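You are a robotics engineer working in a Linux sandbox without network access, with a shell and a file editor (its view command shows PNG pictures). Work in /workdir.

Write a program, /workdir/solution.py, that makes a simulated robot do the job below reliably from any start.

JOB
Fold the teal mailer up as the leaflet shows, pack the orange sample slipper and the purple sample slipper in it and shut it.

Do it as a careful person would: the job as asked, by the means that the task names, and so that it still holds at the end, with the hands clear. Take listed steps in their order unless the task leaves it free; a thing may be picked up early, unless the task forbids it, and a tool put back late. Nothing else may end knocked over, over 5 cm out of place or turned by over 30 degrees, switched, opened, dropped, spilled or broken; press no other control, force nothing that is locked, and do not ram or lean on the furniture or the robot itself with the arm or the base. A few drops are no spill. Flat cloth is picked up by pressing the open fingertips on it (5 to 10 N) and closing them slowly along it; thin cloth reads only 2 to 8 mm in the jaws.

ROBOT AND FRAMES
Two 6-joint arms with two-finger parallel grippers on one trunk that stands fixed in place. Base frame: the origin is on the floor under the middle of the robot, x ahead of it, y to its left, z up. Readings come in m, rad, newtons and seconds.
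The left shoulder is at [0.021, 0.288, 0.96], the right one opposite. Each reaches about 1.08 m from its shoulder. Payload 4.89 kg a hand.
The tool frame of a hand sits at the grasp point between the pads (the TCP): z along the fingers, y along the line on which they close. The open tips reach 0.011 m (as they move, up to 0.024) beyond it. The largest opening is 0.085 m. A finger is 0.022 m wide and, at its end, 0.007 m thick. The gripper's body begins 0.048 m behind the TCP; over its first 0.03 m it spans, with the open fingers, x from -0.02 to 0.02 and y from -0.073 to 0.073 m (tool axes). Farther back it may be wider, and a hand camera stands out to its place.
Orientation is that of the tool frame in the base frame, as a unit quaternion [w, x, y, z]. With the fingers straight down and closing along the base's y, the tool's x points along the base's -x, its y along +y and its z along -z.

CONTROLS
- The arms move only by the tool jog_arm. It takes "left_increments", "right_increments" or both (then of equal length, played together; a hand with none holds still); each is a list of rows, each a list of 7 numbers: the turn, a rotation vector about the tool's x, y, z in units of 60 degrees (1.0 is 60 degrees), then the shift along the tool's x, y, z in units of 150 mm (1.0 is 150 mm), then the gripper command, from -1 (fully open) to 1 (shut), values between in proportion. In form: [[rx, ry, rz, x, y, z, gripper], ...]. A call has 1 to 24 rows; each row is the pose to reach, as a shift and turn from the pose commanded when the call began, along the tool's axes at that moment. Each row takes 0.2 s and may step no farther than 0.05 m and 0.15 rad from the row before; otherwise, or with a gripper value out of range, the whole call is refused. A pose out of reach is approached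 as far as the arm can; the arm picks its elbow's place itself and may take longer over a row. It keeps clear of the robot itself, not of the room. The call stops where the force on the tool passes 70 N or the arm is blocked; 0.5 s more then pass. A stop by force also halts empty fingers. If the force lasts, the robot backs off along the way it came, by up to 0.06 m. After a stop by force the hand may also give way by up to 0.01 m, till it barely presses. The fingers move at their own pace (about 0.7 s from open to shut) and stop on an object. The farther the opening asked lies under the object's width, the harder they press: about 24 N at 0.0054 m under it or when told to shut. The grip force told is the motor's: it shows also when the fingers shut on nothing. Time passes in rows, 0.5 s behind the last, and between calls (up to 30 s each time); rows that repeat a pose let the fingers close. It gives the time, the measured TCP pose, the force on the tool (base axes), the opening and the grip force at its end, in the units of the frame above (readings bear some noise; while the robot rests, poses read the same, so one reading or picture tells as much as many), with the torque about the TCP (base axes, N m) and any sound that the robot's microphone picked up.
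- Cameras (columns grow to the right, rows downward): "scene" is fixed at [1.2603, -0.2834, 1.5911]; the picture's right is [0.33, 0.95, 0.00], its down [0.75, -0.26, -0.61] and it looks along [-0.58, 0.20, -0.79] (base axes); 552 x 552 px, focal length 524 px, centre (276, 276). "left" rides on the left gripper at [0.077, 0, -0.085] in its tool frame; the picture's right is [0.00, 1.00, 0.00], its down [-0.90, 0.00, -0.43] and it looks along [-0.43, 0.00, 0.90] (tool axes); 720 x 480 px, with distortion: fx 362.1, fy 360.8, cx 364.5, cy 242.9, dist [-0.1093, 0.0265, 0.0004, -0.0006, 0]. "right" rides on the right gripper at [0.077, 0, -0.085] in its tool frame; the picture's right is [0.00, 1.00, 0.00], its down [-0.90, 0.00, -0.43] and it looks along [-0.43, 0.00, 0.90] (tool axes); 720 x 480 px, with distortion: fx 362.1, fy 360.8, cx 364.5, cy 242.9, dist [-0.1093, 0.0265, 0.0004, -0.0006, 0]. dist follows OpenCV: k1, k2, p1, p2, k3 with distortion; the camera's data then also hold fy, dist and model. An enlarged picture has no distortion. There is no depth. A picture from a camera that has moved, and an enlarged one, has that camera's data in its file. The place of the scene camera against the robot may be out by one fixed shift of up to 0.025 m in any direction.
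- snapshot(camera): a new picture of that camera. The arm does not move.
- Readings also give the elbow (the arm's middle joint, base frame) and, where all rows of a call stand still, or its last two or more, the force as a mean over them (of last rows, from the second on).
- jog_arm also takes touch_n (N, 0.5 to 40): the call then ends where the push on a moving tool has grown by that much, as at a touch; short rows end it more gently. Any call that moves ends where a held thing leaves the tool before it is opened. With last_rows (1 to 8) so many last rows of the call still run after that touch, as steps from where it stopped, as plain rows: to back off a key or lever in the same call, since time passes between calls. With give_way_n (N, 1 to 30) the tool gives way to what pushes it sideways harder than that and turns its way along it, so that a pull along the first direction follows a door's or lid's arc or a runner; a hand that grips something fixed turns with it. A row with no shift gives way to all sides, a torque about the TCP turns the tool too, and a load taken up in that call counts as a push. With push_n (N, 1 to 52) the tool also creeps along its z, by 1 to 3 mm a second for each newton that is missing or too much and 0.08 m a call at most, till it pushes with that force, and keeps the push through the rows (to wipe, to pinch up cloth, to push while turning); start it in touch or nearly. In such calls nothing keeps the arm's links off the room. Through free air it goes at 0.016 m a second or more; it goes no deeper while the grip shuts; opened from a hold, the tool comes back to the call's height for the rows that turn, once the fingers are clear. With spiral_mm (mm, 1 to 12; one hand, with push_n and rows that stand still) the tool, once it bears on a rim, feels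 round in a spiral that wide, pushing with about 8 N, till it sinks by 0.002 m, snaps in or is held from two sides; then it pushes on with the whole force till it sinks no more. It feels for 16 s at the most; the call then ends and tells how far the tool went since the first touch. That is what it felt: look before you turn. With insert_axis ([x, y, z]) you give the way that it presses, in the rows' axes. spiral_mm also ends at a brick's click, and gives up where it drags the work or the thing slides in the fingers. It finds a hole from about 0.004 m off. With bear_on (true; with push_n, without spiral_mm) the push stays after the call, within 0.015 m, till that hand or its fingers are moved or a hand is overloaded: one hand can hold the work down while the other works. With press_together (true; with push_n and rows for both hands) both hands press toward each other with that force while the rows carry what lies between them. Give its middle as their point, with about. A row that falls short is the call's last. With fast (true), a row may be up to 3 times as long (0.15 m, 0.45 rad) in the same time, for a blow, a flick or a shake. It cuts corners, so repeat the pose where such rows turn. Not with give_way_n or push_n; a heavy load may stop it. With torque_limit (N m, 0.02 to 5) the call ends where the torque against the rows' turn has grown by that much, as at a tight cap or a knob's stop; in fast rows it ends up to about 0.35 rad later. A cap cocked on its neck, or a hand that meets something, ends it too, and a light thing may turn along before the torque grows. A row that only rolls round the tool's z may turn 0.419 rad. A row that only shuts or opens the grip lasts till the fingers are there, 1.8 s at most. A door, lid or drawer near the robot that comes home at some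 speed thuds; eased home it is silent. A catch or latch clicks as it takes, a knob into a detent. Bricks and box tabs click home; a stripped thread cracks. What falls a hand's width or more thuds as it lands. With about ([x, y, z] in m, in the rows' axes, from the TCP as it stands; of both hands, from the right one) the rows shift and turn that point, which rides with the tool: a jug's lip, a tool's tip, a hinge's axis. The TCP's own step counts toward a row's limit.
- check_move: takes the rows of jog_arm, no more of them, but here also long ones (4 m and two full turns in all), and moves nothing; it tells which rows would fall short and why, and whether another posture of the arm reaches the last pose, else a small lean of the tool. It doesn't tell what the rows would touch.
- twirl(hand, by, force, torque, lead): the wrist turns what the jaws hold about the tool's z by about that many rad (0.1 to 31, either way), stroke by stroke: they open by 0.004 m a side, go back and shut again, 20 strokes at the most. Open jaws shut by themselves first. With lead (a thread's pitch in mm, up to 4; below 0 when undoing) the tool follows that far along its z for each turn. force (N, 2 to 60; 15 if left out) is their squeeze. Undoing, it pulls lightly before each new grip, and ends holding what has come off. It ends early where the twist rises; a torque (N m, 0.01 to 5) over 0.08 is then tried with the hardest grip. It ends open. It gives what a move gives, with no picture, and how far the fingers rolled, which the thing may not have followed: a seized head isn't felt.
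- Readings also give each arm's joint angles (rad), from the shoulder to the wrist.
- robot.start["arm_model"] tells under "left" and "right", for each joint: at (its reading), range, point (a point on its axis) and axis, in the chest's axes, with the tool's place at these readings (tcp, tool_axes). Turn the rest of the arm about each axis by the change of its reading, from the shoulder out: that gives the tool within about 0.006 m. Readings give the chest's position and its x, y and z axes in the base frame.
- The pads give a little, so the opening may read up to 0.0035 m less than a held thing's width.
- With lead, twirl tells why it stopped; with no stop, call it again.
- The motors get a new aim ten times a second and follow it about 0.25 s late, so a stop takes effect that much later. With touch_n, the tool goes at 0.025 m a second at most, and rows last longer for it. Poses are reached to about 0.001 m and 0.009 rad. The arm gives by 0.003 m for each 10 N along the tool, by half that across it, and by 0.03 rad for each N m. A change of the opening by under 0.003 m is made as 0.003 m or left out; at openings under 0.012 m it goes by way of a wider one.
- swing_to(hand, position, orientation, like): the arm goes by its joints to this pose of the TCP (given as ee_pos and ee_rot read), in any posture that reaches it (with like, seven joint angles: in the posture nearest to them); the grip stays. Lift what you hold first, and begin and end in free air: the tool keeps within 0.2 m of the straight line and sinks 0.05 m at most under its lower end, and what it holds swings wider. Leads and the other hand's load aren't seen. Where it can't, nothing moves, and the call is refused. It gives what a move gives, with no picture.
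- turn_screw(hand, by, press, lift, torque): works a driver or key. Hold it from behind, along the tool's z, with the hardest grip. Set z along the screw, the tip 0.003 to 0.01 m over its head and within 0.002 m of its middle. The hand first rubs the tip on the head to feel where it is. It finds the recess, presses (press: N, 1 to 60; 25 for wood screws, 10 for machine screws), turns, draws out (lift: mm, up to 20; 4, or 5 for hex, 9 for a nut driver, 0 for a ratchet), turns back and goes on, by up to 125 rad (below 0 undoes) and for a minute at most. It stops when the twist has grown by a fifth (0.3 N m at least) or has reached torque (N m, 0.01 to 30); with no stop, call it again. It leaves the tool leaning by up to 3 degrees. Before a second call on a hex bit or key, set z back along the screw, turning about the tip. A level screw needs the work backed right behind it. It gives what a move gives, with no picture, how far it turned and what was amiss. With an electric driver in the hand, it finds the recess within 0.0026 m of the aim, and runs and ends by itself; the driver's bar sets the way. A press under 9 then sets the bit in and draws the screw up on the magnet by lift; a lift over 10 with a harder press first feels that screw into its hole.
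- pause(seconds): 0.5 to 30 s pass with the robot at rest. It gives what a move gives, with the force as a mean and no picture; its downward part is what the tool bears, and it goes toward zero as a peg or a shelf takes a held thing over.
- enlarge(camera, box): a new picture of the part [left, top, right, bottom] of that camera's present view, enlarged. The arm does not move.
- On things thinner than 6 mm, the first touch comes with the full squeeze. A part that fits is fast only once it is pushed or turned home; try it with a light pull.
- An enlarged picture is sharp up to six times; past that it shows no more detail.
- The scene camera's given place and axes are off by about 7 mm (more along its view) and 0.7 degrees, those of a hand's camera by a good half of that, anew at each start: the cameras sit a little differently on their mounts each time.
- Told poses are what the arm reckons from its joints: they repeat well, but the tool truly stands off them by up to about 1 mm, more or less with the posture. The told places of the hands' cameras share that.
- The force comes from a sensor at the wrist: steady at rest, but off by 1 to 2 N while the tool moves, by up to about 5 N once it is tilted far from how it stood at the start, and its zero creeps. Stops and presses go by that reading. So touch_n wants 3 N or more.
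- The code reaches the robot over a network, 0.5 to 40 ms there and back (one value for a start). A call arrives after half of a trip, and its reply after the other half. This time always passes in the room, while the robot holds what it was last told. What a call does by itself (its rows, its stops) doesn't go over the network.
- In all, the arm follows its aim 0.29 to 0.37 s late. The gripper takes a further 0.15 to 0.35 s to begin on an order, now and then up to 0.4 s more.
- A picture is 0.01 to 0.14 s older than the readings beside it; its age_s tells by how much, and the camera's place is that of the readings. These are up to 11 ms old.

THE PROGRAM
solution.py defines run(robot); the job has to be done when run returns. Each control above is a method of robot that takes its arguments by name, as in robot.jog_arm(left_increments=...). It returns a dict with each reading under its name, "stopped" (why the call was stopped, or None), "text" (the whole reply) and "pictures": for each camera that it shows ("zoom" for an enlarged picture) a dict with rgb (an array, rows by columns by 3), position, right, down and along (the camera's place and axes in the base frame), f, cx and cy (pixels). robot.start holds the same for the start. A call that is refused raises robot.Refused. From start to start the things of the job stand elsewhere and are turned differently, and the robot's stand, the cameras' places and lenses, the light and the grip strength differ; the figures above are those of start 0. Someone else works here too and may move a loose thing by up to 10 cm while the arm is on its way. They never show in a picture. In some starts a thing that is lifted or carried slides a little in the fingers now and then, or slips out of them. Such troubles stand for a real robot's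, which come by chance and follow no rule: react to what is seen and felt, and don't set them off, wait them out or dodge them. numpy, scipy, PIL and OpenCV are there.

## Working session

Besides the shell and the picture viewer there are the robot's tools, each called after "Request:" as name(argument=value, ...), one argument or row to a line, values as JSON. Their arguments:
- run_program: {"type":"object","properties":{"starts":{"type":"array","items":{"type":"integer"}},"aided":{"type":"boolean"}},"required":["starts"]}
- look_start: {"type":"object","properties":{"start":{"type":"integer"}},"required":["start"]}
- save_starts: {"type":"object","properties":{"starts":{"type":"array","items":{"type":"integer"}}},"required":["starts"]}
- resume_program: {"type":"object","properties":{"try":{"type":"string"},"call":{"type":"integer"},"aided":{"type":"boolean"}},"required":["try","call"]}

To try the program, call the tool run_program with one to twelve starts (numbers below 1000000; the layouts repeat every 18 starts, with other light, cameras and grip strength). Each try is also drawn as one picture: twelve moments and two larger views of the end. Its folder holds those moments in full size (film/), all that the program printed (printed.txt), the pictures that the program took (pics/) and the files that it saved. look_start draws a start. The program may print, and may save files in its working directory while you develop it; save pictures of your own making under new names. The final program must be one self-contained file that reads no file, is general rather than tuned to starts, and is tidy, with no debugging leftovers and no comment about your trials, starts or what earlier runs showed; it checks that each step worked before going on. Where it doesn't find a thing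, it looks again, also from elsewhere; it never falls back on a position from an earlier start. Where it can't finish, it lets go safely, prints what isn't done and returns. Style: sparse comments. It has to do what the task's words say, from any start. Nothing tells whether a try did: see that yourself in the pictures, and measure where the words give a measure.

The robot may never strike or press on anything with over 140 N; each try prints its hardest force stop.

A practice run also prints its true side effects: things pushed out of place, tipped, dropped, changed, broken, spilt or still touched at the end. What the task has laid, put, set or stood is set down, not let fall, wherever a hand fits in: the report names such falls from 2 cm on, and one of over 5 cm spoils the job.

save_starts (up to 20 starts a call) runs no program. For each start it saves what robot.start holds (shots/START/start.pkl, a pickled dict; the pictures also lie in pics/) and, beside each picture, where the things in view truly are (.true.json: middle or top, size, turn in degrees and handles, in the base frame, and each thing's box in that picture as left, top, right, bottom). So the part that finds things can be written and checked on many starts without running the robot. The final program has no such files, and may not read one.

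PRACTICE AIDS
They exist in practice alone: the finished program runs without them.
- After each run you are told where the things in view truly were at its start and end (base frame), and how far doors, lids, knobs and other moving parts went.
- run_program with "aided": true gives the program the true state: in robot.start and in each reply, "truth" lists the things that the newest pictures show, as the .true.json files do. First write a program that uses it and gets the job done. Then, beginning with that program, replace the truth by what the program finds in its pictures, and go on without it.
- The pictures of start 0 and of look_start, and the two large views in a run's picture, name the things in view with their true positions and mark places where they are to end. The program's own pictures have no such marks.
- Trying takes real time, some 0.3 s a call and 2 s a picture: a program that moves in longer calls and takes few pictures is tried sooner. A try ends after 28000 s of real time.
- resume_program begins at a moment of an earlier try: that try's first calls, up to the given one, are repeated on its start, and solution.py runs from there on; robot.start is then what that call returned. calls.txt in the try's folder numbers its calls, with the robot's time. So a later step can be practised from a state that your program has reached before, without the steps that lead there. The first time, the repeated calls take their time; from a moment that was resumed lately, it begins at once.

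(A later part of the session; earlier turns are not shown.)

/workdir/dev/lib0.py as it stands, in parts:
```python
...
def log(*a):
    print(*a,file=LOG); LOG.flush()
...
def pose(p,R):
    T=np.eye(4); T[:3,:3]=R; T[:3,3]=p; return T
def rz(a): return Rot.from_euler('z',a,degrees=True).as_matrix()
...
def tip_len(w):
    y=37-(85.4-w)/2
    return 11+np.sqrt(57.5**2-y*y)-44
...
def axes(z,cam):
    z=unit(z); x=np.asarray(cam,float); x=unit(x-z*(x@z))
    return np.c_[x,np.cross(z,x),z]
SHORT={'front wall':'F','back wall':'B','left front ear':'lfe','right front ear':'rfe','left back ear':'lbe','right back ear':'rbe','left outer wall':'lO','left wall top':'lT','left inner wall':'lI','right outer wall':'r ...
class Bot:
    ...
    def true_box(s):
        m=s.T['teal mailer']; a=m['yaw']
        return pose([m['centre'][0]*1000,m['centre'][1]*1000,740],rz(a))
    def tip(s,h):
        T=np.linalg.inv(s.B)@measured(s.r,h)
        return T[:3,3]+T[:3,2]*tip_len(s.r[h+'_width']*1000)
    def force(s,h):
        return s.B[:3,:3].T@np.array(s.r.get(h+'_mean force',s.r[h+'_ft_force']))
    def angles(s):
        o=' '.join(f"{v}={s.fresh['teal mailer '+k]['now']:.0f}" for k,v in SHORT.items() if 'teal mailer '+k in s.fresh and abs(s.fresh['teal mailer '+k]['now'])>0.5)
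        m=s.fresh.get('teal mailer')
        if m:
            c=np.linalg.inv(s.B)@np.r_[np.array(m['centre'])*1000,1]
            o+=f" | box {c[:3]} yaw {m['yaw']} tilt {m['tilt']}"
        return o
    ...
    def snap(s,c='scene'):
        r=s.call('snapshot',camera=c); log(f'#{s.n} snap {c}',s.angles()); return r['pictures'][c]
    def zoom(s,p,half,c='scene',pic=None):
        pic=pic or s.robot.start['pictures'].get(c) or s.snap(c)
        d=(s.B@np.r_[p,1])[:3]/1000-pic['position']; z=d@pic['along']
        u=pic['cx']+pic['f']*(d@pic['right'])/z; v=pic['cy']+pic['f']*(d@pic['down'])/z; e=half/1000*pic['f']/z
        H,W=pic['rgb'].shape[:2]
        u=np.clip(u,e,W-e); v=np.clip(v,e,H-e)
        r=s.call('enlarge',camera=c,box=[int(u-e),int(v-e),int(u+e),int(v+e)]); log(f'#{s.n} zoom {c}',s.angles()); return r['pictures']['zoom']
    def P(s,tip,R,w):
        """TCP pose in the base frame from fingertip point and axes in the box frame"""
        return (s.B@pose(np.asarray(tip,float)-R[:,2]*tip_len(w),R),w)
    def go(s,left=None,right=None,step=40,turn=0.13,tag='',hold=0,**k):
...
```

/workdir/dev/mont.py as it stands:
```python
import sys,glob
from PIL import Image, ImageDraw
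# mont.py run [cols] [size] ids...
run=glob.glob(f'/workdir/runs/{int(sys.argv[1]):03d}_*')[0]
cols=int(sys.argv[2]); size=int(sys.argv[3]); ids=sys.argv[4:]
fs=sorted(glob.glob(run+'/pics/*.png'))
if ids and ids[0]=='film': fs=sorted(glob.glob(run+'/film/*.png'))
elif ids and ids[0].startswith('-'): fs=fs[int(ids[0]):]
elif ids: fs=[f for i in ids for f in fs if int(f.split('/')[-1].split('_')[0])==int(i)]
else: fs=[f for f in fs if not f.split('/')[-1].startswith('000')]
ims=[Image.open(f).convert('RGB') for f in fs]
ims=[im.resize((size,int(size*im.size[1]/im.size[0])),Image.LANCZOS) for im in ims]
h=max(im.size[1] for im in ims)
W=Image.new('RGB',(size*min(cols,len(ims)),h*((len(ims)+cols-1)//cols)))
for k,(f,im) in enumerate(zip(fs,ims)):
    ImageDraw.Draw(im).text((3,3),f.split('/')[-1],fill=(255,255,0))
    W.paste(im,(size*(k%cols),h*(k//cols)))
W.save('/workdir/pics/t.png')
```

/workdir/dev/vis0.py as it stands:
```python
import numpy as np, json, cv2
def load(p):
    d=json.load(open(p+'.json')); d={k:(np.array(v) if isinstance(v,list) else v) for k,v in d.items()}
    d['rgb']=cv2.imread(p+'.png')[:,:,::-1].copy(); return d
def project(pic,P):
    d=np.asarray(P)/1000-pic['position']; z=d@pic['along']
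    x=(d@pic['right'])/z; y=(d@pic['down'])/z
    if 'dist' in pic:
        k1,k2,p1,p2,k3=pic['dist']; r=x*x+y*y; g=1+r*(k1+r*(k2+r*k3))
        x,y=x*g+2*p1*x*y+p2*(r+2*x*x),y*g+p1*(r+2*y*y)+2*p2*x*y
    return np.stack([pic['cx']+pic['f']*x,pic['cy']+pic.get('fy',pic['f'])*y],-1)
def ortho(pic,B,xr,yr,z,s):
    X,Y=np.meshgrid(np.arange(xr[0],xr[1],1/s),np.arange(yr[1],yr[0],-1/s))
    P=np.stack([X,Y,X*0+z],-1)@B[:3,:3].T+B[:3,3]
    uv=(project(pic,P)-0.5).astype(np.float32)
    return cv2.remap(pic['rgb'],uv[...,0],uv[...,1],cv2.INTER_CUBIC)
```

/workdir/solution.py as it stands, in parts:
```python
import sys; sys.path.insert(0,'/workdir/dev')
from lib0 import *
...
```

```bash
cd /workdir
python3 - <<'EOF'
import sys,pickle; sys.path.insert(0,'/workdir/dev')
from vis0 import *
tiles=[]
s=0.26; xr=(0,1300); yr=(-800,800)
for i in range(18):
    d=pickle.load(open(f'shots/{i}/start.pkl','rb'))
    B=np.eye(4);B[2,3]=740
    A=ortho(d['pictures']['scene'],B,xr,yr,0,s)[:,:,::-1].copy()
    for y in (420,-420):
        cv2.circle(A,(int(60*s),int((800-y)*s)),int(880*s),(0,255,255),1); cv2.circle(A,(int(60*s),int((800-y)*s)),5,(0,255,255),-1)
    cv2.putText(A,str(i),(5,20),0,0.7,(0,0,255),2)
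    tiles.append(A)
cv2.imwrite('pics/t.png',np.vstack([np.hstack(tiles[k*6:k*6+6]) for k in range(3)]))
EOF
```

```text
(no output)
```

View /workdir/pics/t.png

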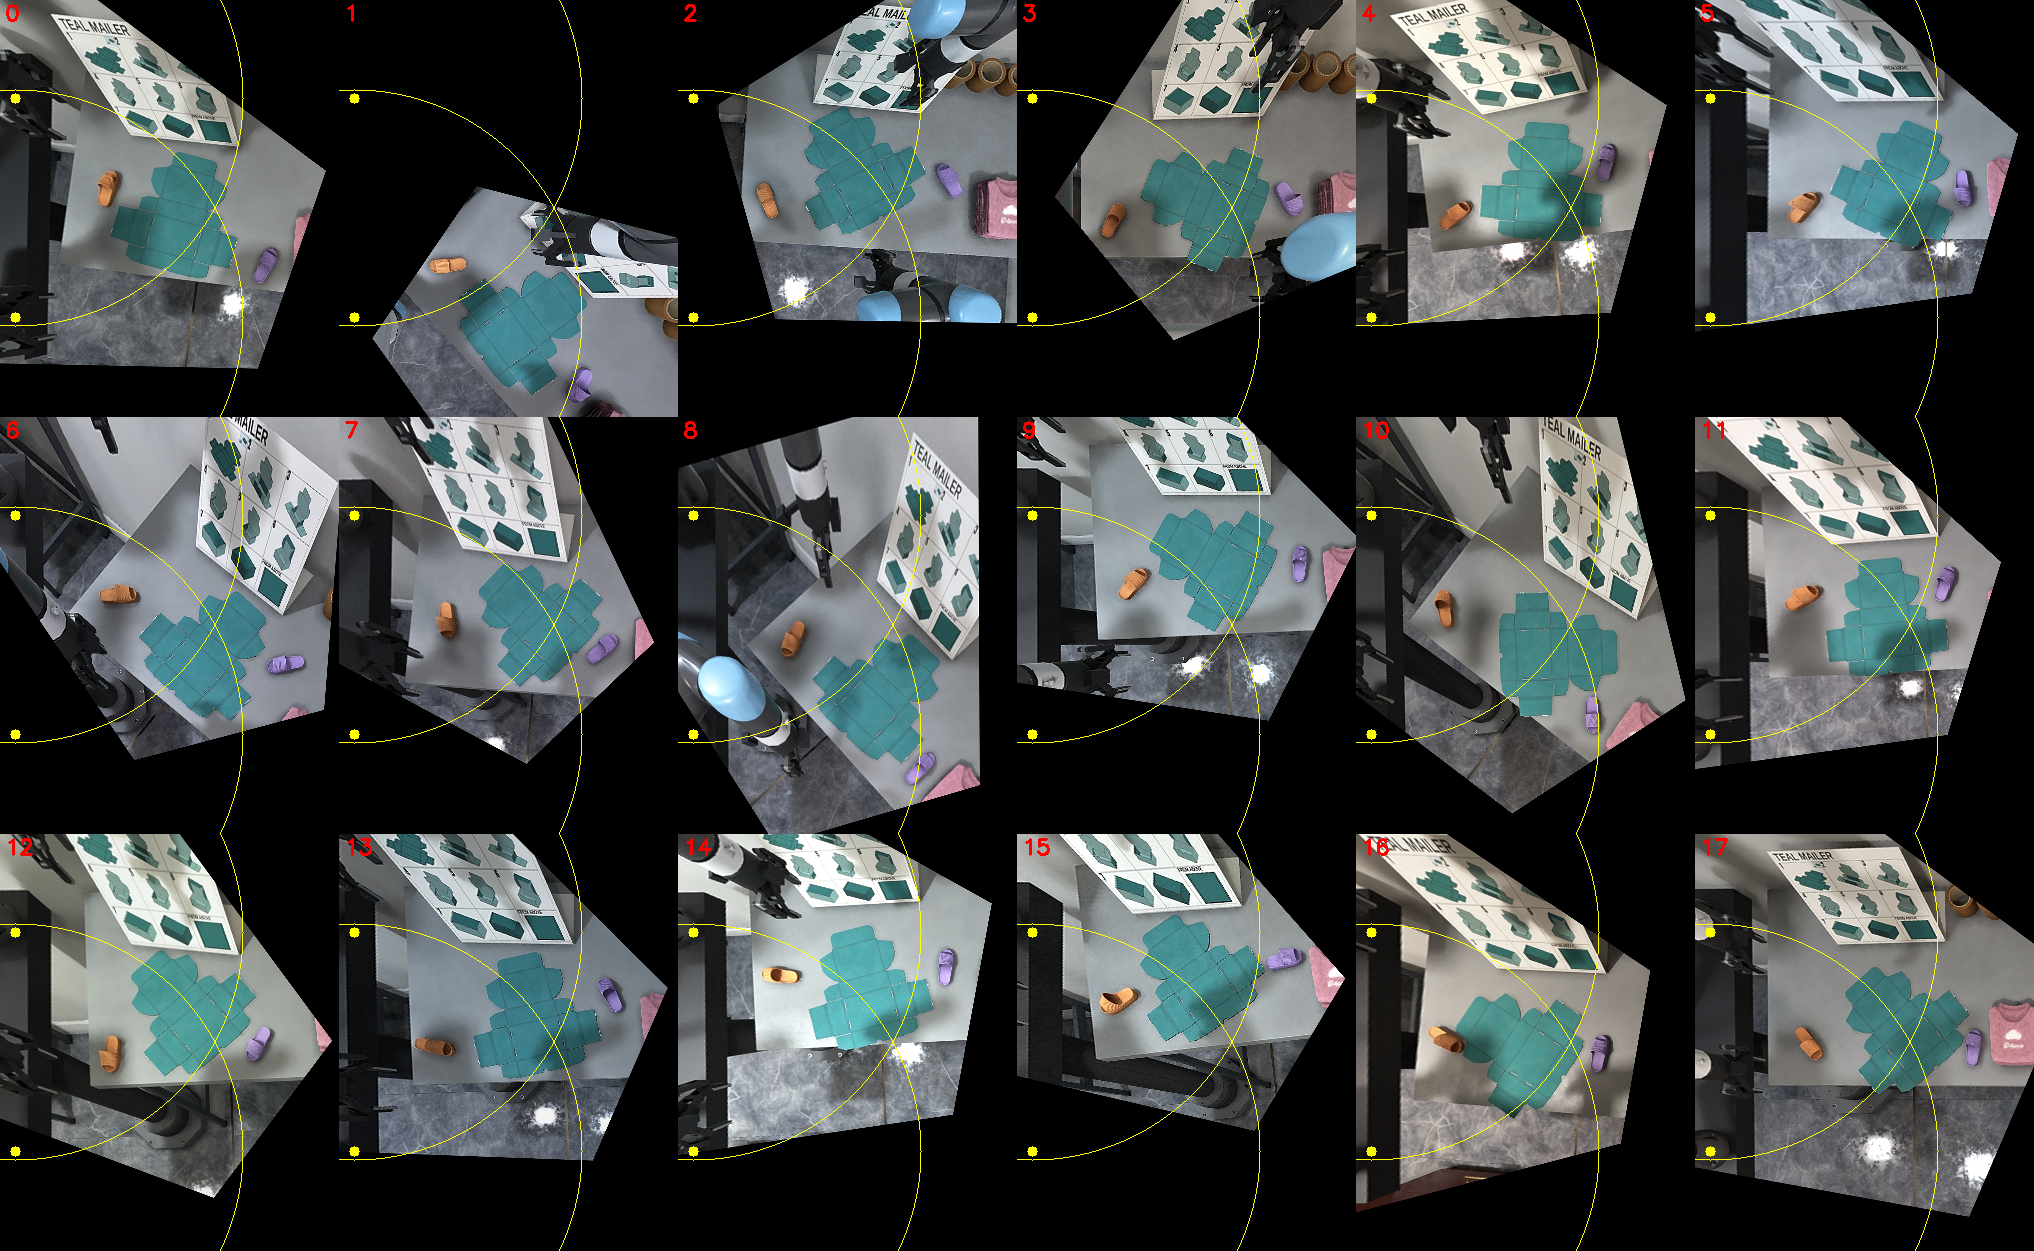

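```bash
cd /workdir
cat > dev/steps.py <<'EOF'
from lib0 import *
ARM={'left':np.array([60,420.]),'right':np.array([60,-420.])}
OTHER={'left':'right','right':'left'}
D0=axes([0,0,-1],[1,0,0])
def sd(a): return np.sin(np.radians(a))
def cd(a): return np.cos(np.radians(a))
def az(a): return np.array([cd(a),sd(a),0.])
UP=np.array([0,0,1.])
def hand(cam,lean=0,to=0):
    """camera side at azimuth cam, body leaning toward azimuth to"""
    return Rot.from_rotvec(np.radians(lean)*az(to+90)).as_matrix()@rz(cam)@D0
def split(R):
    up=-R[:,2]; ax=np.cross(UP,up); n=np.linalg.norm(ax)
    v=ax/n*np.arctan2(n,up[2]) if n>1e-9 else np.zeros(3)
    x=Rot.from_rotvec(-v).as_matrix()@R[:,0]
    return v,np.degrees(np.arctan2(x[1],x[0]))
class Job(Bot):
    def locate(s):
        A=[];C=[]
        for n,p in (('',(0,0)),(' front wall',(0,-67.6)),(' back wall',(0,67.6)),(' left outer wall',(-100.5,0)),(' right outer wall',(100.5,0))):
            t=s.fresh.get('teal mailer'+n)
            if t: A.append(p); C.append(np.array(t['pivot' if n else 'centre'][:2])*1000)
        A=np.array(A,float);C=np.array(C); a=A-A.mean(0); c=C-C.mean(0)
        y=s.fresh['teal mailer']['yaw']
        if len(A)>2:
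            y2=np.degrees(np.arctan2((a[:,0]*c[:,1]-a[:,1]*c[:,0]).sum(),(a*c).sum())); y=np.clip(y2,y-0.5,y+0.5)
        R=rz(y); s.B=pose(np.r_[C.mean(0)-R[:2,:2]@A.mean(0),740],R); log('located',s.B[:2,3],round(y,1))
    def now(s,h):
        T=np.linalg.inv(s.B)@s.cmd[h]
        return T[:3,3]+T[:3,2]*tip_len(s.w[h]),T[:3,:3]
    def way(s,h,tip,R,w,z=130,via=()):
        """up, over while turning, and down"""
        p0,R0=s.now(h); tip=np.asarray(tip,float); w0=s.w[h]
        a=np.r_[p0[:2],max(p0[2],z)]; c=np.r_[tip[:2],max(tip[2],z)]
        Rb=s.B[:3,:3]; (v0,c0),(v1,c1)=split(Rb@R0),split(Rb@R)
        def rel(p,c):
            d=ARM[h]-(s.B@np.r_[p,1])[:2]
            ref=np.degrees(np.arctan2(d[1],d[0]))%360+(12 if h=='left' else -12)
            return ref+(c-ref+180)%360-180
        c0,c1=rel(p0,c0),rel(tip,c1)
        out=[s.P(a,R0,w0)]
        pts=np.array([a,*via,c]); n=max(4,int(abs(c1-c0)/20)+1,3*len(pts)-3)
        for f in np.arange(1,n+1)/n:
            p=[np.interp(f,np.linspace(0,1,len(pts)),pts[:,i]) for i in range(3)]
            out.append(s.P(p,Rb.T@Rot.from_rotvec(v0*(1-f)+v1*f).as_matrix()@rz(c0*(1-f)+c1*f)@D0,w0*(1-f)+w*f))
        return out+[s.P(tip,R,w)]
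    def move(s,h,tip,R,w=0,z=130,via=(),tag='move'):
        return s.go(**{h:s.way(h,tip,R,w,z,via)},tag=tag)
    def path(s,h,pts,**k):
        return s.go(**{h:[s.P(*p) for p in pts]},**k)
    def shift(s,h,d,w=None,**k):
        p,R=s.now(h); return s.path(h,[(p+d,R,s.w[h] if w is None else w)],**k)
    def hold(s,h,xy,R,force,z=130,top=3,w=0,via=()):
        z0=top-0.5+11*abs(R[2,0])+(4.4+w/2)*abs(R[2,1])
        s.move(h,[*xy,z0+8],R,w,z,via)
        s.path(h,[([*xy,z0-force/2.4],R,w)],step=6,tag='hold')
    def unhold(s,h,up=25):
        p,R=s.now(h); s.path(h,[(np.r_[p[:2],s.tip(h)[2]+4],R,s.w[h]),(np.r_[p[:2],s.tip(h)[2]+up],R,s.w[h])],step=12,tag='unhold')
    def away(s,h,tip,R=None,z=130):
        s.move(h,tip,s.now(h)[1] if R is None else R,0,z)
    def drag(s,h,goal,yaw):
        R=hand(180 if h=='left' else 270)
        s.hold(h,(0,0),R,15,w=85)
        a=np.degrees(np.arctan2(s.B[1,0],s.B[0,0])); p,R=s.now(h); B0=s.B; way=[]
        for f in np.linspace(0,1,9)[1:]:
            s.B=pose(B0[:3,3]*(1-f)+np.r_[goal,740]*f,rz(a*(1-f)+yaw*f)); way.append(s.P(p,R,85))
        s.go(**{h:way},step=15,turn=0.06,tag='drag'); s.unhold(h,60)
    def edge_lift(s,h,hinge,out,L,bite,top,sag=0):
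        o=az(out); R=hand(out); H=np.r_[hinge,0.]
        s.move(h,H+o*(L+17)+UP*8,R)
        s.path(h,[(H+o*(L+17)-UP*0.8,R,0),(H+o*(L+11-bite)-UP*0.8,R,0)],step=4,hold=1,tag='bite')
        pts=[]
        for a in np.arange(3,top+1,3.):
            r=L-bite*(1-0.4*min(1,max(0,a-20)/25))-sag*min(1,a/20)**2
            pts.append((H+o*(11+r*cd(a)+1.5*sd(a))+UP*(r*sd(a)-0.8),R,0))
        s.path(h,pts,step=15,hold=2,tag='lift')
        s.shift(h,o*(L*(1-cd(top))+15),step=20,tag='let go')
    def sweep(s,hinge,out,L,lap,angles,lean,cam=None):
        o=az(out); H=np.r_[hinge,1.5]; pts=[]
        for a,l in zip(angles,np.broadcast_to(lean,len(angles))):
            d=o*cd(a)+UP*sd(a); n=o*sd(a)-UP*cd(a)
            c=H+1.5*n+(L*d-lap*(o*sd(l)+UP*cd(l)) if a<90-l else (L-lap)*d)
            pts.append((c+11*(o*cd(l)-UP*sd(l)),hand(out if cam is None else cam,l,out),0))
        return pts
    def front(s,top=160):
        s.hold('left',(0,5),hand(90,30,90),30)
        s.edge_lift('right',(25,-67.6),270,64.7,6,54)
        pts=s.sweep((25,-67.6),270,64.7,12,np.arange(20,121,5.),20)
        s.path('right',[(pts[0][0]+[0,-10,0],pts[0][1],0)]+pts,step=15,tag='push')
        s.unhold('left'); s.shift('left',[0,90,60])
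        A=np.arange(120,top+1,5.); pts=s.sweep((25,-67.6),270,64.7,12,A,20)
        s.path('right',pts,step=15,hold=2,tag='over')
        s.path('right',pts[::-1][1:]+[(pts[0][0]+[0,-15,35],pts[0][1],0)],step=15,hold=2,tag='back')
EOF
cat > solution.py <<'EOF'
import sys; sys.path.insert(0,'/workdir/dev')
from steps import *
def run(robot):
    b=Job(robot); b.locate()
    b.drag('left',(610,60),-45); b.snap(); b.locate()
    b.front(); b.zoom([0,0,50],250)
EOF
```

```text
(no output)
```

Request:
run_program(
  starts=[4],
  aided=true,
)

```text
start 4: the program ran to its end; ended at 43 s after 17 calls; force stops 0; side effects: none; picture: runs/010_start4/film.png
truly, at the start (base frame, m): teal mailer middle [0.698, 0.018, 0.741], turned -5.0 degrees; orange sample slipper middle [0.366, -0.021, 0.761], turned -50.0 degrees; teal mailer inside top [0.698, 0.022, 0.743], turned -5.0 degrees; purple sample slipper middle [0.955, 0.184, 0.761], turned -9.0 degrees; teal mailer left lid wing middle [0.6, 0.226, 0.741], turned to 0.0 degrees (shut 90.0, open 0.0); teal mailer lid middle [0.713, 0.215, 0.741], turned to -0.0 degrees (shut 90.0, open 0.0); teal mailer left back ear middle [0.578, 0.126, 0.741], turned to 0.0 degrees (shut 90.0, open 0.0); teal mailer tuck flap middle [0.721, 0.31, 0.741], turned to -0.0 degrees (shut 90.0, open 0.0); teal mailer back wall middle [0.706, 0.117, 0.741], turned to -0.0 degrees (shut 90.0, open 0.0); mailer leaflet middle [0.656, 0.509, 0.873], turned 12.0 degrees; teal mailer left front ear middle [0.562, -0.071, 0.741], turned to -0.0 degrees (shut 90.0, open 0.0); teal mailer right lid wing middle [0.827, 0.208, 0.741], turned to 0.0 degrees (shut 90.0, open 0.0); teal mailer left outer wall middle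 [0.565, 0.028, 0.741], turned to 0.0 degrees (shut 90.0, open 0.0); teal mailer left wall top middle [0.529, 0.031, 0.741], turned to 0.0 degrees (shut 90.0, open 0.0); teal mailer front wall middle [0.69, -0.082, 0.741], turned to 0.0 degrees (shut 90.0, open 0.0); teal mailer left inner wall middle [0.494, 0.034, 0.741], turned to 0.0 degrees (shut 90.0, open 0.0)
truly, at the end (base frame, m): teal mailer middle [0.637, 0.05, 0.742], turned -18.0 degrees; orange sample slipper middle [0.366, -0.021, 0.761], turned -50.0 degrees; teal mailer inside top [0.638, 0.054, 0.743], turned -18.0 degrees; purple sample slipper middle [0.955, 0.184, 0.761], turned -9.0 degrees; teal mailer front wall middle [0.605, -0.045, 0.742], turned to 0.1 degrees (shut 90.0, open 0.0); teal mailer back wall middle [0.668, 0.145, 0.742], turned to -0.0 degrees (shut 90.0, open 0.0); teal mailer right front ear middle [0.727, -0.084, 0.742], turned to 0.0 degrees (shut 90.0, open 0.0); teal mailer lid middle [0.699, 0.238, 0.741], turned to -0.0 degrees (shut 90.0, open 0.0); teal mailer right outer wall middle [0.763, 0.008, 0.742], turned to 0.0 degrees (shut 90.0, open 0.0); teal mailer left back ear middle [0.546, 0.184, 0.742], turned to 0.0 degrees (shut 90.0, open 0.0); teal mailer right back ear middle [0.789, 0.103, 0.742], turned to 0.0 degrees (shut 90.0, open 0.0); teal mailer left front ear middle [0.484, -0.004, 0.742], turned to 0.0 degrees (shut 90.0, open 0.0); teal mailer left lid wing middle [0.591, 0.276, 0.742], turned to 0.0 degrees (shut 90.0, open 0.0); teal mailer right lid wing middle [0.808, 0.204, 0.742], turned to 0.0 degrees (shut 90.0, open 0.0); teal mailer right wall top middle [0.797, -0.003, 0.742], turned to -0.0 degrees (shut 90.0, open 0.0); teal mailer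 left outer wall middle [0.51, 0.092, 0.742], turned to 0.1 degrees (shut 90.0, open 0.0)
truly, parts that move: teal mailer left lid wing turns from 90 (shut) to 0 (open) degrees: 0 at the start, 0 to 0 on the way, 0 at the end; teal mailer lid turns from 90 (shut) to 0 (open) degrees: -0 at the start, -0 to -0 on the way, -0 at the end; teal mailer left back ear turns from 90 (shut) to 0 (open) degrees: 0 at the start, 0 to 0 on the way, 0 at the end; teal mailer tuck flap turns from 90 (shut) to 0 (open) degrees: -0 at the start, -0 to -0 on the way, -0 at the end; teal mailer back wall turns from 90 (shut) to 0 (open) degrees: -0 at the start, -0 to -0 on the way, -0 at the end; teal mailer left front ear turns from 90 (shut) to 0 (open) degrees: -0 at the start, -0 to -0 on the way, 0 at the end; teal mailer right lid wing turns from 90 (shut) to 0 (open) degrees: 0 at the start, 0 to 0 on the way, 0 at the end; teal mailer left outer wall turns from 90 (shut) to 0 (open) degrees: 0 at the start, 0 to 0.1 on the way, 0.1 at the end
```

```bash
cd /workdir; cat $(ls -d runs/* | tail -1)/log.txt
```

```text
located [697.5  17.7] -4.7
#1 t=3 move L[-0.2 -0.2 10.9] f[-0.5 -0.3  0. ] w85 R[-144.1 -182.6  325.6] f[ 0.1 -0.3 -0.1] w85  | box [0.4 0.3 1. ] yaw -5.0 tilt 0 
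#2 t=4 hold L[-0.1 -0.   2.3] f[-4.4  1.7 12.8] w86 R[-144.5 -182.6  325.8] f[0.5 0.  0. ] w85  | box [0.4 0.3 1. ] yaw -5.0 tilt 0 
#3 t=8 drag L[1.6 1.  1.8] f[ 3.3 -0.3  8. ] w88 R[ 100.  -200.6  325.6] f[ 0.3 -0.1 -0.2] w85  | box [26.9  8.5  1. ] yaw -18.0 tilt 0 
#4 t=10 unhold L[-0.6  0.7 61.8] f[-0.1  0.1 -1.2] w85 R[ 100.  -200.5  325.6] f[0.4 0.1 0. ] w85  | box [26.2  9.2  2. ] yaw -19.0 tilt 0 
#5 snap scene  | box [26.2  9.2  2. ] yaw -19.0 tilt 0
located [634.6  48. ] -18.5
#6 t=14 move L[-0.2  5.  16.3] f[1.7 0.7 0. ] w0 R[ -27.  -220.5  325.6] f[ 0.5 -0.3  0.1] w85  | box [0.4 0.1 2. ] yaw -19.0 tilt 0 
#7 t=16 hold L[-0.1  5.1  7.6] f[-6.9 -2.2 28.3] w0 R[ -27.4 -220.8  326. ] f[ 0.3 -0.4  0.1] w85  | box [0.4 0.1 1. ] yaw -19.0 tilt 0 
#8 t=20 move L[0.  5.1 7.6] f[-6.8 -1.8 28.8] w0 R[  24.3 -149.     8.9] f[ 0.2 -0.3  0.5] w0  | box [0.4 0.1 1. ] yaw -19.0 tilt 0 
#9 t=22 bite L[0.8 6.5 7.2] f[-5.   2.2 26.7] w0 R[  25.1 -141.2   -0. ] f[  0.5 -13.2   3.4] w0  | box [1.  1.4 1. ] yaw -18.0 tilt 0 
#10 t=27 lift L[1.  7.5 7.4] f[-4.2  4.  26.6] w0 R[  24.2 -115.1   48.8] f[ 0.1 -0.4 -0.4] w0  | box [1.6 2.7 1. ] yaw -18.0 tilt 0 
#11 t=28 let go L[1.1 7.5 7.4] f[-4.4  4.4 26.8] w0 R[  24.3 -156.5   49. ] f[-0.1  0.2  0.4] w0  | box [1.6 2.7 1. ] yaw -18.0 tilt 0 
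#12 t=34 push L[1.2 7.4 7.4] f[-3.9  3.7 26.5] w0 R[ 24.8 -52.1  44.5] f[-0.3 -0.2  0.2] w0  | box [1.6 2.7 1. ] yaw -18.0 tilt 0 
#13 t=35 unhold L[-0.   5.3 32.2] f[ 1.9  0.4 -0.7] w0 R[ 25.3 -52.   44.2] f[-0.1 -0.   0.4] w0  | box [1.6 2.7 2. ] yaw -18.0 tilt 0 
#14 t=36  L[ 0.1 95.  92.9] f[ 1.5 -0.2 -0.9] w0 R[ 25.4 -52.   44.3] f[-0.2 -0.1  0.1] w0  | box [1.6 2.7 2. ] yaw -18.0 tilt 0 
#15 t=39 over L[ 0.  95.2 92.8] f[ 1.4 -0.3 -0.8] w0 R[ 25.2 -28.3  17.2] f[-0.2 -0.3  0.4] w0  | box [1.6 2.7 2. ] yaw -18.0 tilt 0 
#16 t=43 back L[ 0.  95.1 92.8] f[ 1.4 -0.3 -0.7] w0 R[ 24.6 -67.7  79.1] f[-0.1 -0.3 -0. ] w0  | box [1.6 2.7 2. ] yaw -18.0 tilt 0 
#17 zoom scene  | box [1.6 2.7 2. ] yaw -18.0 tilt 0
```

```bash
cd /workdir; cat > solution.py <<'EOF'
import sys; sys.path.insert(0,'/workdir/dev')
from steps import *
def run(robot):
    b=Job(robot); b.locate()
    show=b.show; b.show=lambda tag='':None
    def slide(h,xy,R,w,top,name,N=20):
        b.hold(h,xy,R,N,top=top,w=w,z=40); b.shift(h,np.zeros(3),hold=2)
        F=[]
        for d in (1,-1):
            b.shift(h,[0,d*25,0] if d>0 else [0,-35,0],step=3); F.append(b.force(h))
        log(name,F,'mu %.2f'%((F[1][1]-F[0][1])/(F[0][2]+F[1][2])),b.r[h+'_width'],b.angles())
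        b.unhold(h)
    for R,w,n in ((hand(180),0,'flat shut'),(hand(180),85,'flat open'),(hand(180,25,180),0,'side corner'),(hand(180,25,90),0,'chamfer')):
        slide('left',(-260,150),R,w,0,'table '+n)
    for R,w,n in ((hand(180),0,'flat shut'),(hand(180),85,'flat open'),(hand(180,25,180),0,'side corner'),(hand(180,25,90),0,'chamfer')):
        b.locate(); slide('left',(0,60),R,w,3,'card free '+n)
    b.locate(); b.hold('right',(30,-100),hand(180,30,270),45)
    for R,w,n in ((hand(180),0,'flat shut'),(hand(180),85,'flat open'),(hand(180,25,180),0,'side corner'),(hand(180,25,90),0,'chamfer')):
        slide('left',(0,170),R,w,3,'card held '+n)
    b.unhold('right')
    b.show=show; b.locate()
    b.hold('left',(0,15),hand(180,30,90),35)
    R=hand(180,6,270); w=50
    def A(y,z): return (np.array([25,y,z])+R[:,1]*w/2*np.sign(R[1,1]),R,w)
    b.move('right',A(-140,8)[0],R,w)
    b.path('right',[A(-140,-0.3),A(-132.3+5,-0.3)],step=3,hold=2,tag='bite')
    for a in (5,10,15,20,25,35):
        b.path('right',[A(-67.6-(64.7-5)*cd(a)-1.5*sd(a),(64.7-5)*sd(a)-0.3)],hold=1,tag=f'lift{a}')
    b.zoom([0,-100,20],100)
EOF
```

```text
(no output)
```

Request:
run_program(
  starts=[4],
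  aided=true,
)

```text
start 4: the program ran to its end; ended at 169 s after 86 calls; force stops 0; side effects: gift box is still touched; picture: runs/011_start4/film.png
truly, at the start (base frame, m): teal mailer middle [0.698, 0.018, 0.741], turned -5.0 degrees; orange sample slipper middle [0.366, -0.021, 0.761], turned -50.0 degrees; teal mailer inside top [0.698, 0.022, 0.743], turned -5.0 degrees; purple sample slipper middle [0.955, 0.184, 0.761], turned -9.0 degrees; teal mailer left lid wing middle [0.6, 0.226, 0.741], turned to 0.0 degrees (shut 90.0, open 0.0); teal mailer lid middle [0.713, 0.215, 0.741], turned to -0.0 degrees (shut 90.0, open 0.0); teal mailer left back ear middle [0.578, 0.126, 0.741], turned to 0.0 degrees (shut 90.0, open 0.0); teal mailer tuck flap middle [0.721, 0.31, 0.741], turned to -0.0 degrees (shut 90.0, open 0.0); teal mailer back wall middle [0.706, 0.117, 0.741], turned to -0.0 degrees (shut 90.0, open 0.0); mailer leaflet middle [0.656, 0.509, 0.873], turned 12.0 degrees; teal mailer left front ear middle [0.562, -0.071, 0.741], turned to -0.0 degrees (shut 90.0, open 0.0); teal mailer right lid wing middle [0.827, 0.208, 0.741], turned to 0.0 degrees (shut 90.0, open 0.0); teal mailer left outer wall middle [0.565, 0.028, 0.741], turned to 0.0 degrees (shut 90.0, open 0.0); teal mailer left wall top middle [0.529, 0.031, 0.741], turned to 0.0 degrees (shut 90.0, open 0.0); teal mailer front wall middle [0.69, -0.082, 0.741], turned to 0.0 degrees (shut 90.0, open 0.0); teal mailer left inner wall middle [0.494, 0.034, 0.741], turned to 0.0 degrees (shut 90.0, open 0.0)
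truly, at the end (base frame, m): teal mailer middle [0.707, -0.018, 0.741], turned -5.0 degrees; orange sample slipper middle [0.366, -0.021, 0.761], turned -50.0 degrees; teal mailer inside top [0.707, -0.014, 0.743], turned -5.0 degrees; purple sample slipper middle [0.955, 0.184, 0.761], turned -9.0 degrees; teal mailer front wall middle [0.699, -0.117, 0.742], turned to 0.0 degrees (shut 90.0, open 0.0); teal mailer back wall middle [0.715, 0.082, 0.741], turned to -0.0 degrees (shut 90.0, open 0.0); teal mailer right front ear middle [0.826, -0.126, 0.742], turned to 1.0 degrees (shut 90.0, open 0.0); teal mailer left outer wall middle [0.574, -0.007, 0.742], turned to 0.0 degrees (shut 90.0, open 0.0); teal mailer right outer wall middle [0.84, -0.028, 0.742], turned to 0.6 degrees (shut 90.0, open 0.0); teal mailer left back ear middle [0.587, 0.091, 0.742], turned to 0.0 degrees (shut 90.0, open 0.0); teal mailer right back ear middle [0.842, 0.071, 0.742], turned to 1.3 degrees (shut 90.0, open 0.0); teal mailer left front ear middle [0.571, -0.106, 0.742], turned to 1.2 degrees (shut 90.0, open 0.0); teal mailer lid middle [0.722, 0.18, 0.742], turned to 0.0 degrees (shut 90.0, open 0.0); teal mailer left wall top middle [0.538, -0.004, 0.742], turned to -0.0 degrees (shut 90.0, open 0.0); teal mailer right wall top middle [0.875, -0.031, 0.742], turned to 0.3 degrees (shut 90.0, open 0.0); teal mailer left inner wall middle [0.503, -0.002, 0.742], turned to -0.0 degrees (shut 90.0, open 0.0)
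truly, parts that move: teal mailer left lid wing turns from 90 (shut) to 0 (open) degrees: 0 at the start, 0 to 0 on the way, 0 at the end; teal mailer lid turns from 90 (shut) to 0 (open) degrees: -0 at the start, -1.7 to 1.7 on the way, 0 at the end; teal mailer left back ear turns from 90 (shut) to 0 (open) degrees: 0 at the start, 0 to 0 on the way, 0 at the end; teal mailer tuck flap turns from 90 (shut) to 0 (open) degrees: -0 at the start, -0 to 0.6 on the way, 0.6 at the end; teal mailer back wall turns from 90 (shut) to 0 (open) degrees: -0 at the start, -4.2 to 0.1 on the way, -0 at the end; teal mailer left front ear turns from 90 (shut) to 0 (open) degrees: -0 at the start, -0 to 1.3 on the way, 1.2 at the end; teal mailer right lid wing turns from 90 (shut) to 0 (open) degrees: 0 at the start, 0 to 1.5 on the way, 1.3 at the end; teal mailer left outer wall turns from 90 (shut) to 0 (open) degrees: 0 at the start, 0 to 0 on the way, 0 at the end
```

```bash
cd /workdir; cat $(ls -d runs/* | tail -1)/log.txt
```

```text
located [697.5  17.7] -4.7
table flat shut [array([ -0.7, -12.5,  20.7]), array([ 0.6, 13.2, 20.4])] mu 0.63 0.0  | box [0.4 0.3 1. ] yaw -5.0 tilt 0
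table flat open [array([ -0.9, -13.2,  18.6]), array([-0.2, 13. , 19.9])] mu 0.68 0.0868  | box [0.4 0.3 1. ] yaw -5.0 tilt 0
table side corner [array([ -1.6, -12.9,  21.2]), array([ 0.3, 11.4, 22.5])] mu 0.55 0.0  | box [0.4 0.3 1. ] yaw -5.0 tilt 0
table chamfer [array([ -0.5, -15.9,  24.5]), array([ 1.5, 13.6, 21.5])] mu 0.64 0.0  | box [0.4 0.3 1. ] yaw -5.0 tilt 0
located [697.5  17.7] -4.7
card free flat shut [array([-0.7, -6. , 15.7]), array([-1.5,  6.9, 16.4])] mu 0.40 0.0  | box [ 4.1 -7.4  2. ] yaw -4.0 tilt 0
located [700.6   9.2] -4.5
card free flat open [array([-1.2, -5.2, 13.3]), array([-0.9,  5.8, 14. ])] mu 0.40 0.0868  | box [ 1.9 -6.1  2. ] yaw -5.0 tilt 0
located [701.6   1.8] -4.6
card free side corner [array([-3.8, -6.6, 15.3]), array([-3.3,  5.3, 17. ])] mu 0.37 0.0  | box [ 5.1 -8.4  2. ] yaw -4.0 tilt 0
located [705.6  -8.4] -4.4
card free chamfer [array([-0.8, -5.1, 13.6]), array([ 0.3,  5.5, 14.6])] mu 0.38 0.0  | box [ 2.1 -8.5  2. ] yaw -5.0 tilt 0
located [705.8 -17.8] -4.5
card held flat shut [array([-0.3, -7.8, 13.8]), array([-1.4,  9.1, 16.6])] mu 0.56 0.0 B=-1 lfe=1 rfe=1 rbe=1 rO=1 Lid=1 rW=1 | box [ 0.2 -0.2  2. ] yaw -5.0 tilt 0
card held flat open [array([-0.2, -8.4, 13.7]), array([ 0.6,  9.2, 14.9])] mu 0.62 0.0868 F=-1 lfe=1 rfe=1 rbe=1 rO=1 rW=1 | box [ 0.2 -0.2  2. ] yaw -5.0 tilt 0
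card held side corner [array([-1.7, -9.9, 15.8]), array([-0.5,  7.9, 16.5])] mu 0.55 0.0 B=-1 lfe=1 rfe=1 rbe=1 rO=1 Lid=1 rW=1 | box [ 0.2 -0.2  2. ] yaw -5.0 tilt 0
card held chamfer [array([  1.4, -10.7,  16.8]), array([ 1.3,  9.1, 15.1])] mu 0.62 0.0 F=-1 B=-1 lfe=1 rfe=1 rbe=1 rO=1 Lid=1 rW=1 | box [ 0.2 -0.2  2. ] yaw -5.0 tilt 0
located [706.5 -17.7] -4.7
#76 t=154 move L[-0.2 15.4 13.3] f[ 1.3 -0.5 -0.5] w0 R[ 29.8 -99.5  25.7] f[-0.5 -0.3 -0.1] w0 F=-1 lfe=1 rfe=1 rbe=1 rO=1 | box [-0.4 -0.3  2. ] yaw -5.0 tilt 0 
#77 t=156 hold L[-0.  15.4  2.9] f[-7.3  1.1 24.7] w0 R[ 29.2 -99.6  26.3] f[-0.3 -0.3 -0.6] w0 lfe=1 rfe=1 rbe=1 rO=1 | box [-0.4 -0.3  1. ] yaw -5.0 tilt 0 
#78 t=159 move L[ 0.1 15.4  2.9] f[-7.7  1.1 25.4] w0 R[  24.4 -114.3   10.9] f[ 0.4 -0.5 -0.3] w50 lfe=1 rfe=1 rbe=1 rO=1 | box [-0.4 -0.3  1. ] yaw -5.0 tilt 0 
#79 t=161 bite L[ 0.1 15.4  2.9] f[-7.   1.4 24.9] w0 R[  25.1 -105.2    3.6] f[ 0.6 -9.1 -0.6] w52 F=1 lfe=1 rfe=1 rbe=1 rO=1 | box [-0.4 -0.3  1. ] yaw -5.0 tilt 0 
#80 t=162 lift5 L[ 0.2 15.4  2.9] f[-6.7  1.4 24.9] w0 R[  25.2 -105.     7.7] f[ 1.5 -8.6 -1.6] w52 F=5 lfe=1 rfe=1 rbe=1 rO=1 | box [ 0.6 -0.3  1. ] yaw -5.0 tilt 0 
#81 t=163 lift10 L[ 0.3 15.4  2.9] f[-6.6  1.2 25. ] w0 R[  25.3 -104.3   12.3] f[ 1.5 -9.  -2.1] w52 F=9 lfe=1 rfe=1 rbe=1 rO=1 | box [ 0.6 -0.3  1. ] yaw -5.0 tilt 0 
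#82 t=164 lift15 L[ 0.3 15.4  2.9] f[-6.6  1.9 24.9] w0 R[  25.3 -103.2   17.4] f[ 1.4 -8.6 -2.9] w52 F=13 lfe=1 rfe=1 rbe=1 rO=1 | box [ 0.6 -0.3  1. ] yaw -5.0 tilt 0 
#83 t=166 lift20 L[ 0.2 15.5  2.9] f[-6.4  1.3 24.8] w0 R[ 25.1 -99.2  22.6] f[ 0.1 -0.7 -0.4] w50 lfe=1 rfe=1 rbe=1 rO=1 | box [ 0.6 -0.3  1. ] yaw -5.0 tilt 0 
#84 t=168 lift25 L[ 0.2 15.5  2.9] f[-6.4  1.  24.6] w0 R[ 24.8 -97.3  27.2] f[ 0.1 -0.4 -0.6] w50 lfe=1 rfe=1 rbe=1 rO=1 | box [ 0.6 -0.3  1. ] yaw -5.0 tilt 0 
#85 t=169 lift35 L[ 0.2 15.4  2.9] f[-6.3  1.1 24.4] w0 R[ 25.2 -91.6  36.8] f[-0.1 -0.3 -1. ] w50 lfe=1 rfe=1 rbe=1 rO=1 | box [ 0.6 -0.3  1. ] yaw -5.0 tilt 0 
#86 zoom scene lfe=1 rfe=1 rbe=1 rO=1 | box [ 0.6 -0.3  1. ] yaw -5.0 tilt 0
```

```bash
cd /workdir
python3 - <<'EOF'
s=open('/workdir/dev/steps.py').read()
s=s.replace("""        s.hold(h,(0,0),R,15,w=85)
""","""        s.hold(h,(0,40),R,38,w=85)
""")
s=s.replace("""    def edge_lift(s,h,hinge,out,L,bite,top,sag=0):""","""    def edge_lift(s,h,hinge,out,L,bite,top,sag=0,brace=0):""")
s=s.replace("""        s.path(h,[(H+o*(L+17)-UP*0.8,R,0),(H+o*(L+11-bite)-UP*0.8,R,0)],step=4,hold=1,tag='bite')
""","""        g=OTHER[h]; p,Rg=s.now(g)
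        s.go(**{h:[s.P(H+o*(L+d)-UP*0.8,R,0) for d in (17,11,11-bite)],g:[s.P(p+o*d,Rg,0) for d in (0,0,brace)]},step=4,hold=1,tag='bite')
""")
s=s.replace("""s.hold('left',(0,5),hand(90,30,90),30)""","""s.hold('left',(15,0),hand(180,30,90),48)""")
s=s.replace("""270,64.7,6,54)""","""270,64.7,7.5,54,brace=3)""")
open('/workdir/dev/steps.py','w').write(s)
EOF
cat > solution.py <<'EOF'
import sys; sys.path.insert(0,'/workdir/dev')
from steps import *
def run(robot):
    b=Job(robot); b.locate()
    b.drag('left',(610,60),-45); b.snap(); b.locate()
    b.front(); b.zoom([0,0,50],250)
EOF
```

```text
(no output)
```

Request:
run_program(
  starts=[4],
  aided=true,
)

```text
start 4: the program ran to its end; ended at 44 s after 17 calls; force stops 0; side effects: none; picture: runs/012_start4/film.png
truly, at the start (base frame, m): teal mailer middle [0.698, 0.018, 0.741], turned -5.0 degrees; orange sample slipper middle [0.366, -0.021, 0.761], turned -50.0 degrees; teal mailer inside top [0.698, 0.022, 0.743], turned -5.0 degrees; purple sample slipper middle [0.955, 0.184, 0.761], turned -9.0 degrees; teal mailer left lid wing middle [0.6, 0.226, 0.741], turned to 0.0 degrees (shut 90.0, open 0.0); teal mailer lid middle [0.713, 0.215, 0.741], turned to -0.0 degrees (shut 90.0, open 0.0); teal mailer left back ear middle [0.578, 0.126, 0.741], turned to 0.0 degrees (shut 90.0, open 0.0); teal mailer tuck flap middle [0.721, 0.31, 0.741], turned to -0.0 degrees (shut 90.0, open 0.0); teal mailer back wall middle [0.706, 0.117, 0.741], turned to -0.0 degrees (shut 90.0, open 0.0); mailer leaflet middle [0.656, 0.509, 0.873], turned 12.0 degrees; teal mailer left front ear middle [0.562, -0.071, 0.741], turned to -0.0 degrees (shut 90.0, open 0.0); teal mailer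 right lid wing middle [0.827, 0.208, 0.741], turned to 0.0 degrees (shut 90.0, open 0.0); teal mailer left outer wall middle [0.565, 0.028, 0.741], turned to 0.0 degrees (shut 90.0, open 0.0); teal mailer left wall top middle [0.529, 0.031, 0.741], turned to 0.0 degrees (shut 90.0, open 0.0); teal mailer front wall middle [0.69, -0.082, 0.741], turned to 0.0 degrees (shut 90.0, open 0.0); teal mailer left inner wall middle [0.494, 0.034, 0.741], turned to 0.0 degrees (shut 90.0, open 0.0)
truly, at the end (base frame, m): teal mailer middle [0.666, 0.102, 0.742], turned -10.0 degrees; orange sample slipper middle [0.364, -0.021, 0.761], turned -46.0 degrees; teal mailer inside top [0.667, 0.106, 0.743], turned -10.0 degrees; purple sample slipper middle [0.955, 0.184, 0.761], turned -9.0 degrees; teal mailer front wall middle [0.651, 0.019, 0.769], turned to 59.2 degrees (shut 90.0, open 0.0); teal mailer back wall middle [0.684, 0.201, 0.741], turned to -0.0 degrees (shut 90.0, open 0.0); teal mailer right front ear middle [0.777, -0.003, 0.768], turned to 0.0 degrees (shut 90.0, open 0.0); teal mailer right outer wall middle [0.798, 0.078, 0.742], turned to 0.0 degrees (shut 90.0, open 0.0); teal mailer right back ear middle [0.81, 0.176, 0.742], turned to 0.1 degrees (shut 90.0, open 0.0); teal mailer left front ear middle [0.526, 0.043, 0.768], turned to 0.0 degrees (shut 90.0, open 0.0); teal mailer left outer wall middle [0.535, 0.126, 0.742], turned to 0.0 degrees (shut 90.0, open 0.0); teal mailer left back ear middle [0.558, 0.222, 0.742], turned to 0.0 degrees (shut 90.0, open 0.0); teal mailer right wall top middle [0.833, 0.072, 0.742], turned to 0.0 degrees (shut 90.0, open 0.0); teal mailer lid middle [0.702, 0.297, 0.742], turned to 0.0 degrees (shut 90.0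, open 0.0); teal mailer left wall top middle [0.5, 0.132, 0.742], turned to 0.0 degrees (shut 90.0, open 0.0); teal mailer right inner wall middle [0.868, 0.065, 0.742], turned to 0.0 degrees (shut 90.0, open 0.0)
truly, parts that move: teal mailer left lid wing turns from 90 (shut) to 0 (open) degrees: 0 at the start, 0 to 0 on the way, 0 at the end; teal mailer lid turns from 90 (shut) to 0 (open) degrees: -0 at the start, -0 to -0 on the way, 0 at the end; teal mailer left back ear turns from 90 (shut) to 0 (open) degrees: 0 at the start, 0 to 0.1 on the way, 0 at the end; teal mailer tuck flap turns from 90 (shut) to 0 (open) degrees: -0 at the start, -0 to -0 on the way, -0 at the end; teal mailer back wall turns from 90 (shut) to 0 (open) degrees: -0 at the start, -0 to 0.1 on the way, -0 at the end; teal mailer left front ear turns from 90 (shut) to 0 (open) degrees: -0 at the start, -0 to -0 on the way, 0 at the end; teal mailer right lid wing turns from 90 (shut) to 0 (open) degrees: 0 at the start, 0 to 0 on the way, 0 at the end; teal mailer left outer wall turns from 90 (shut) to 0 (open) degrees: 0 at the start, 0 to 0 on the way, 0 at the end
```

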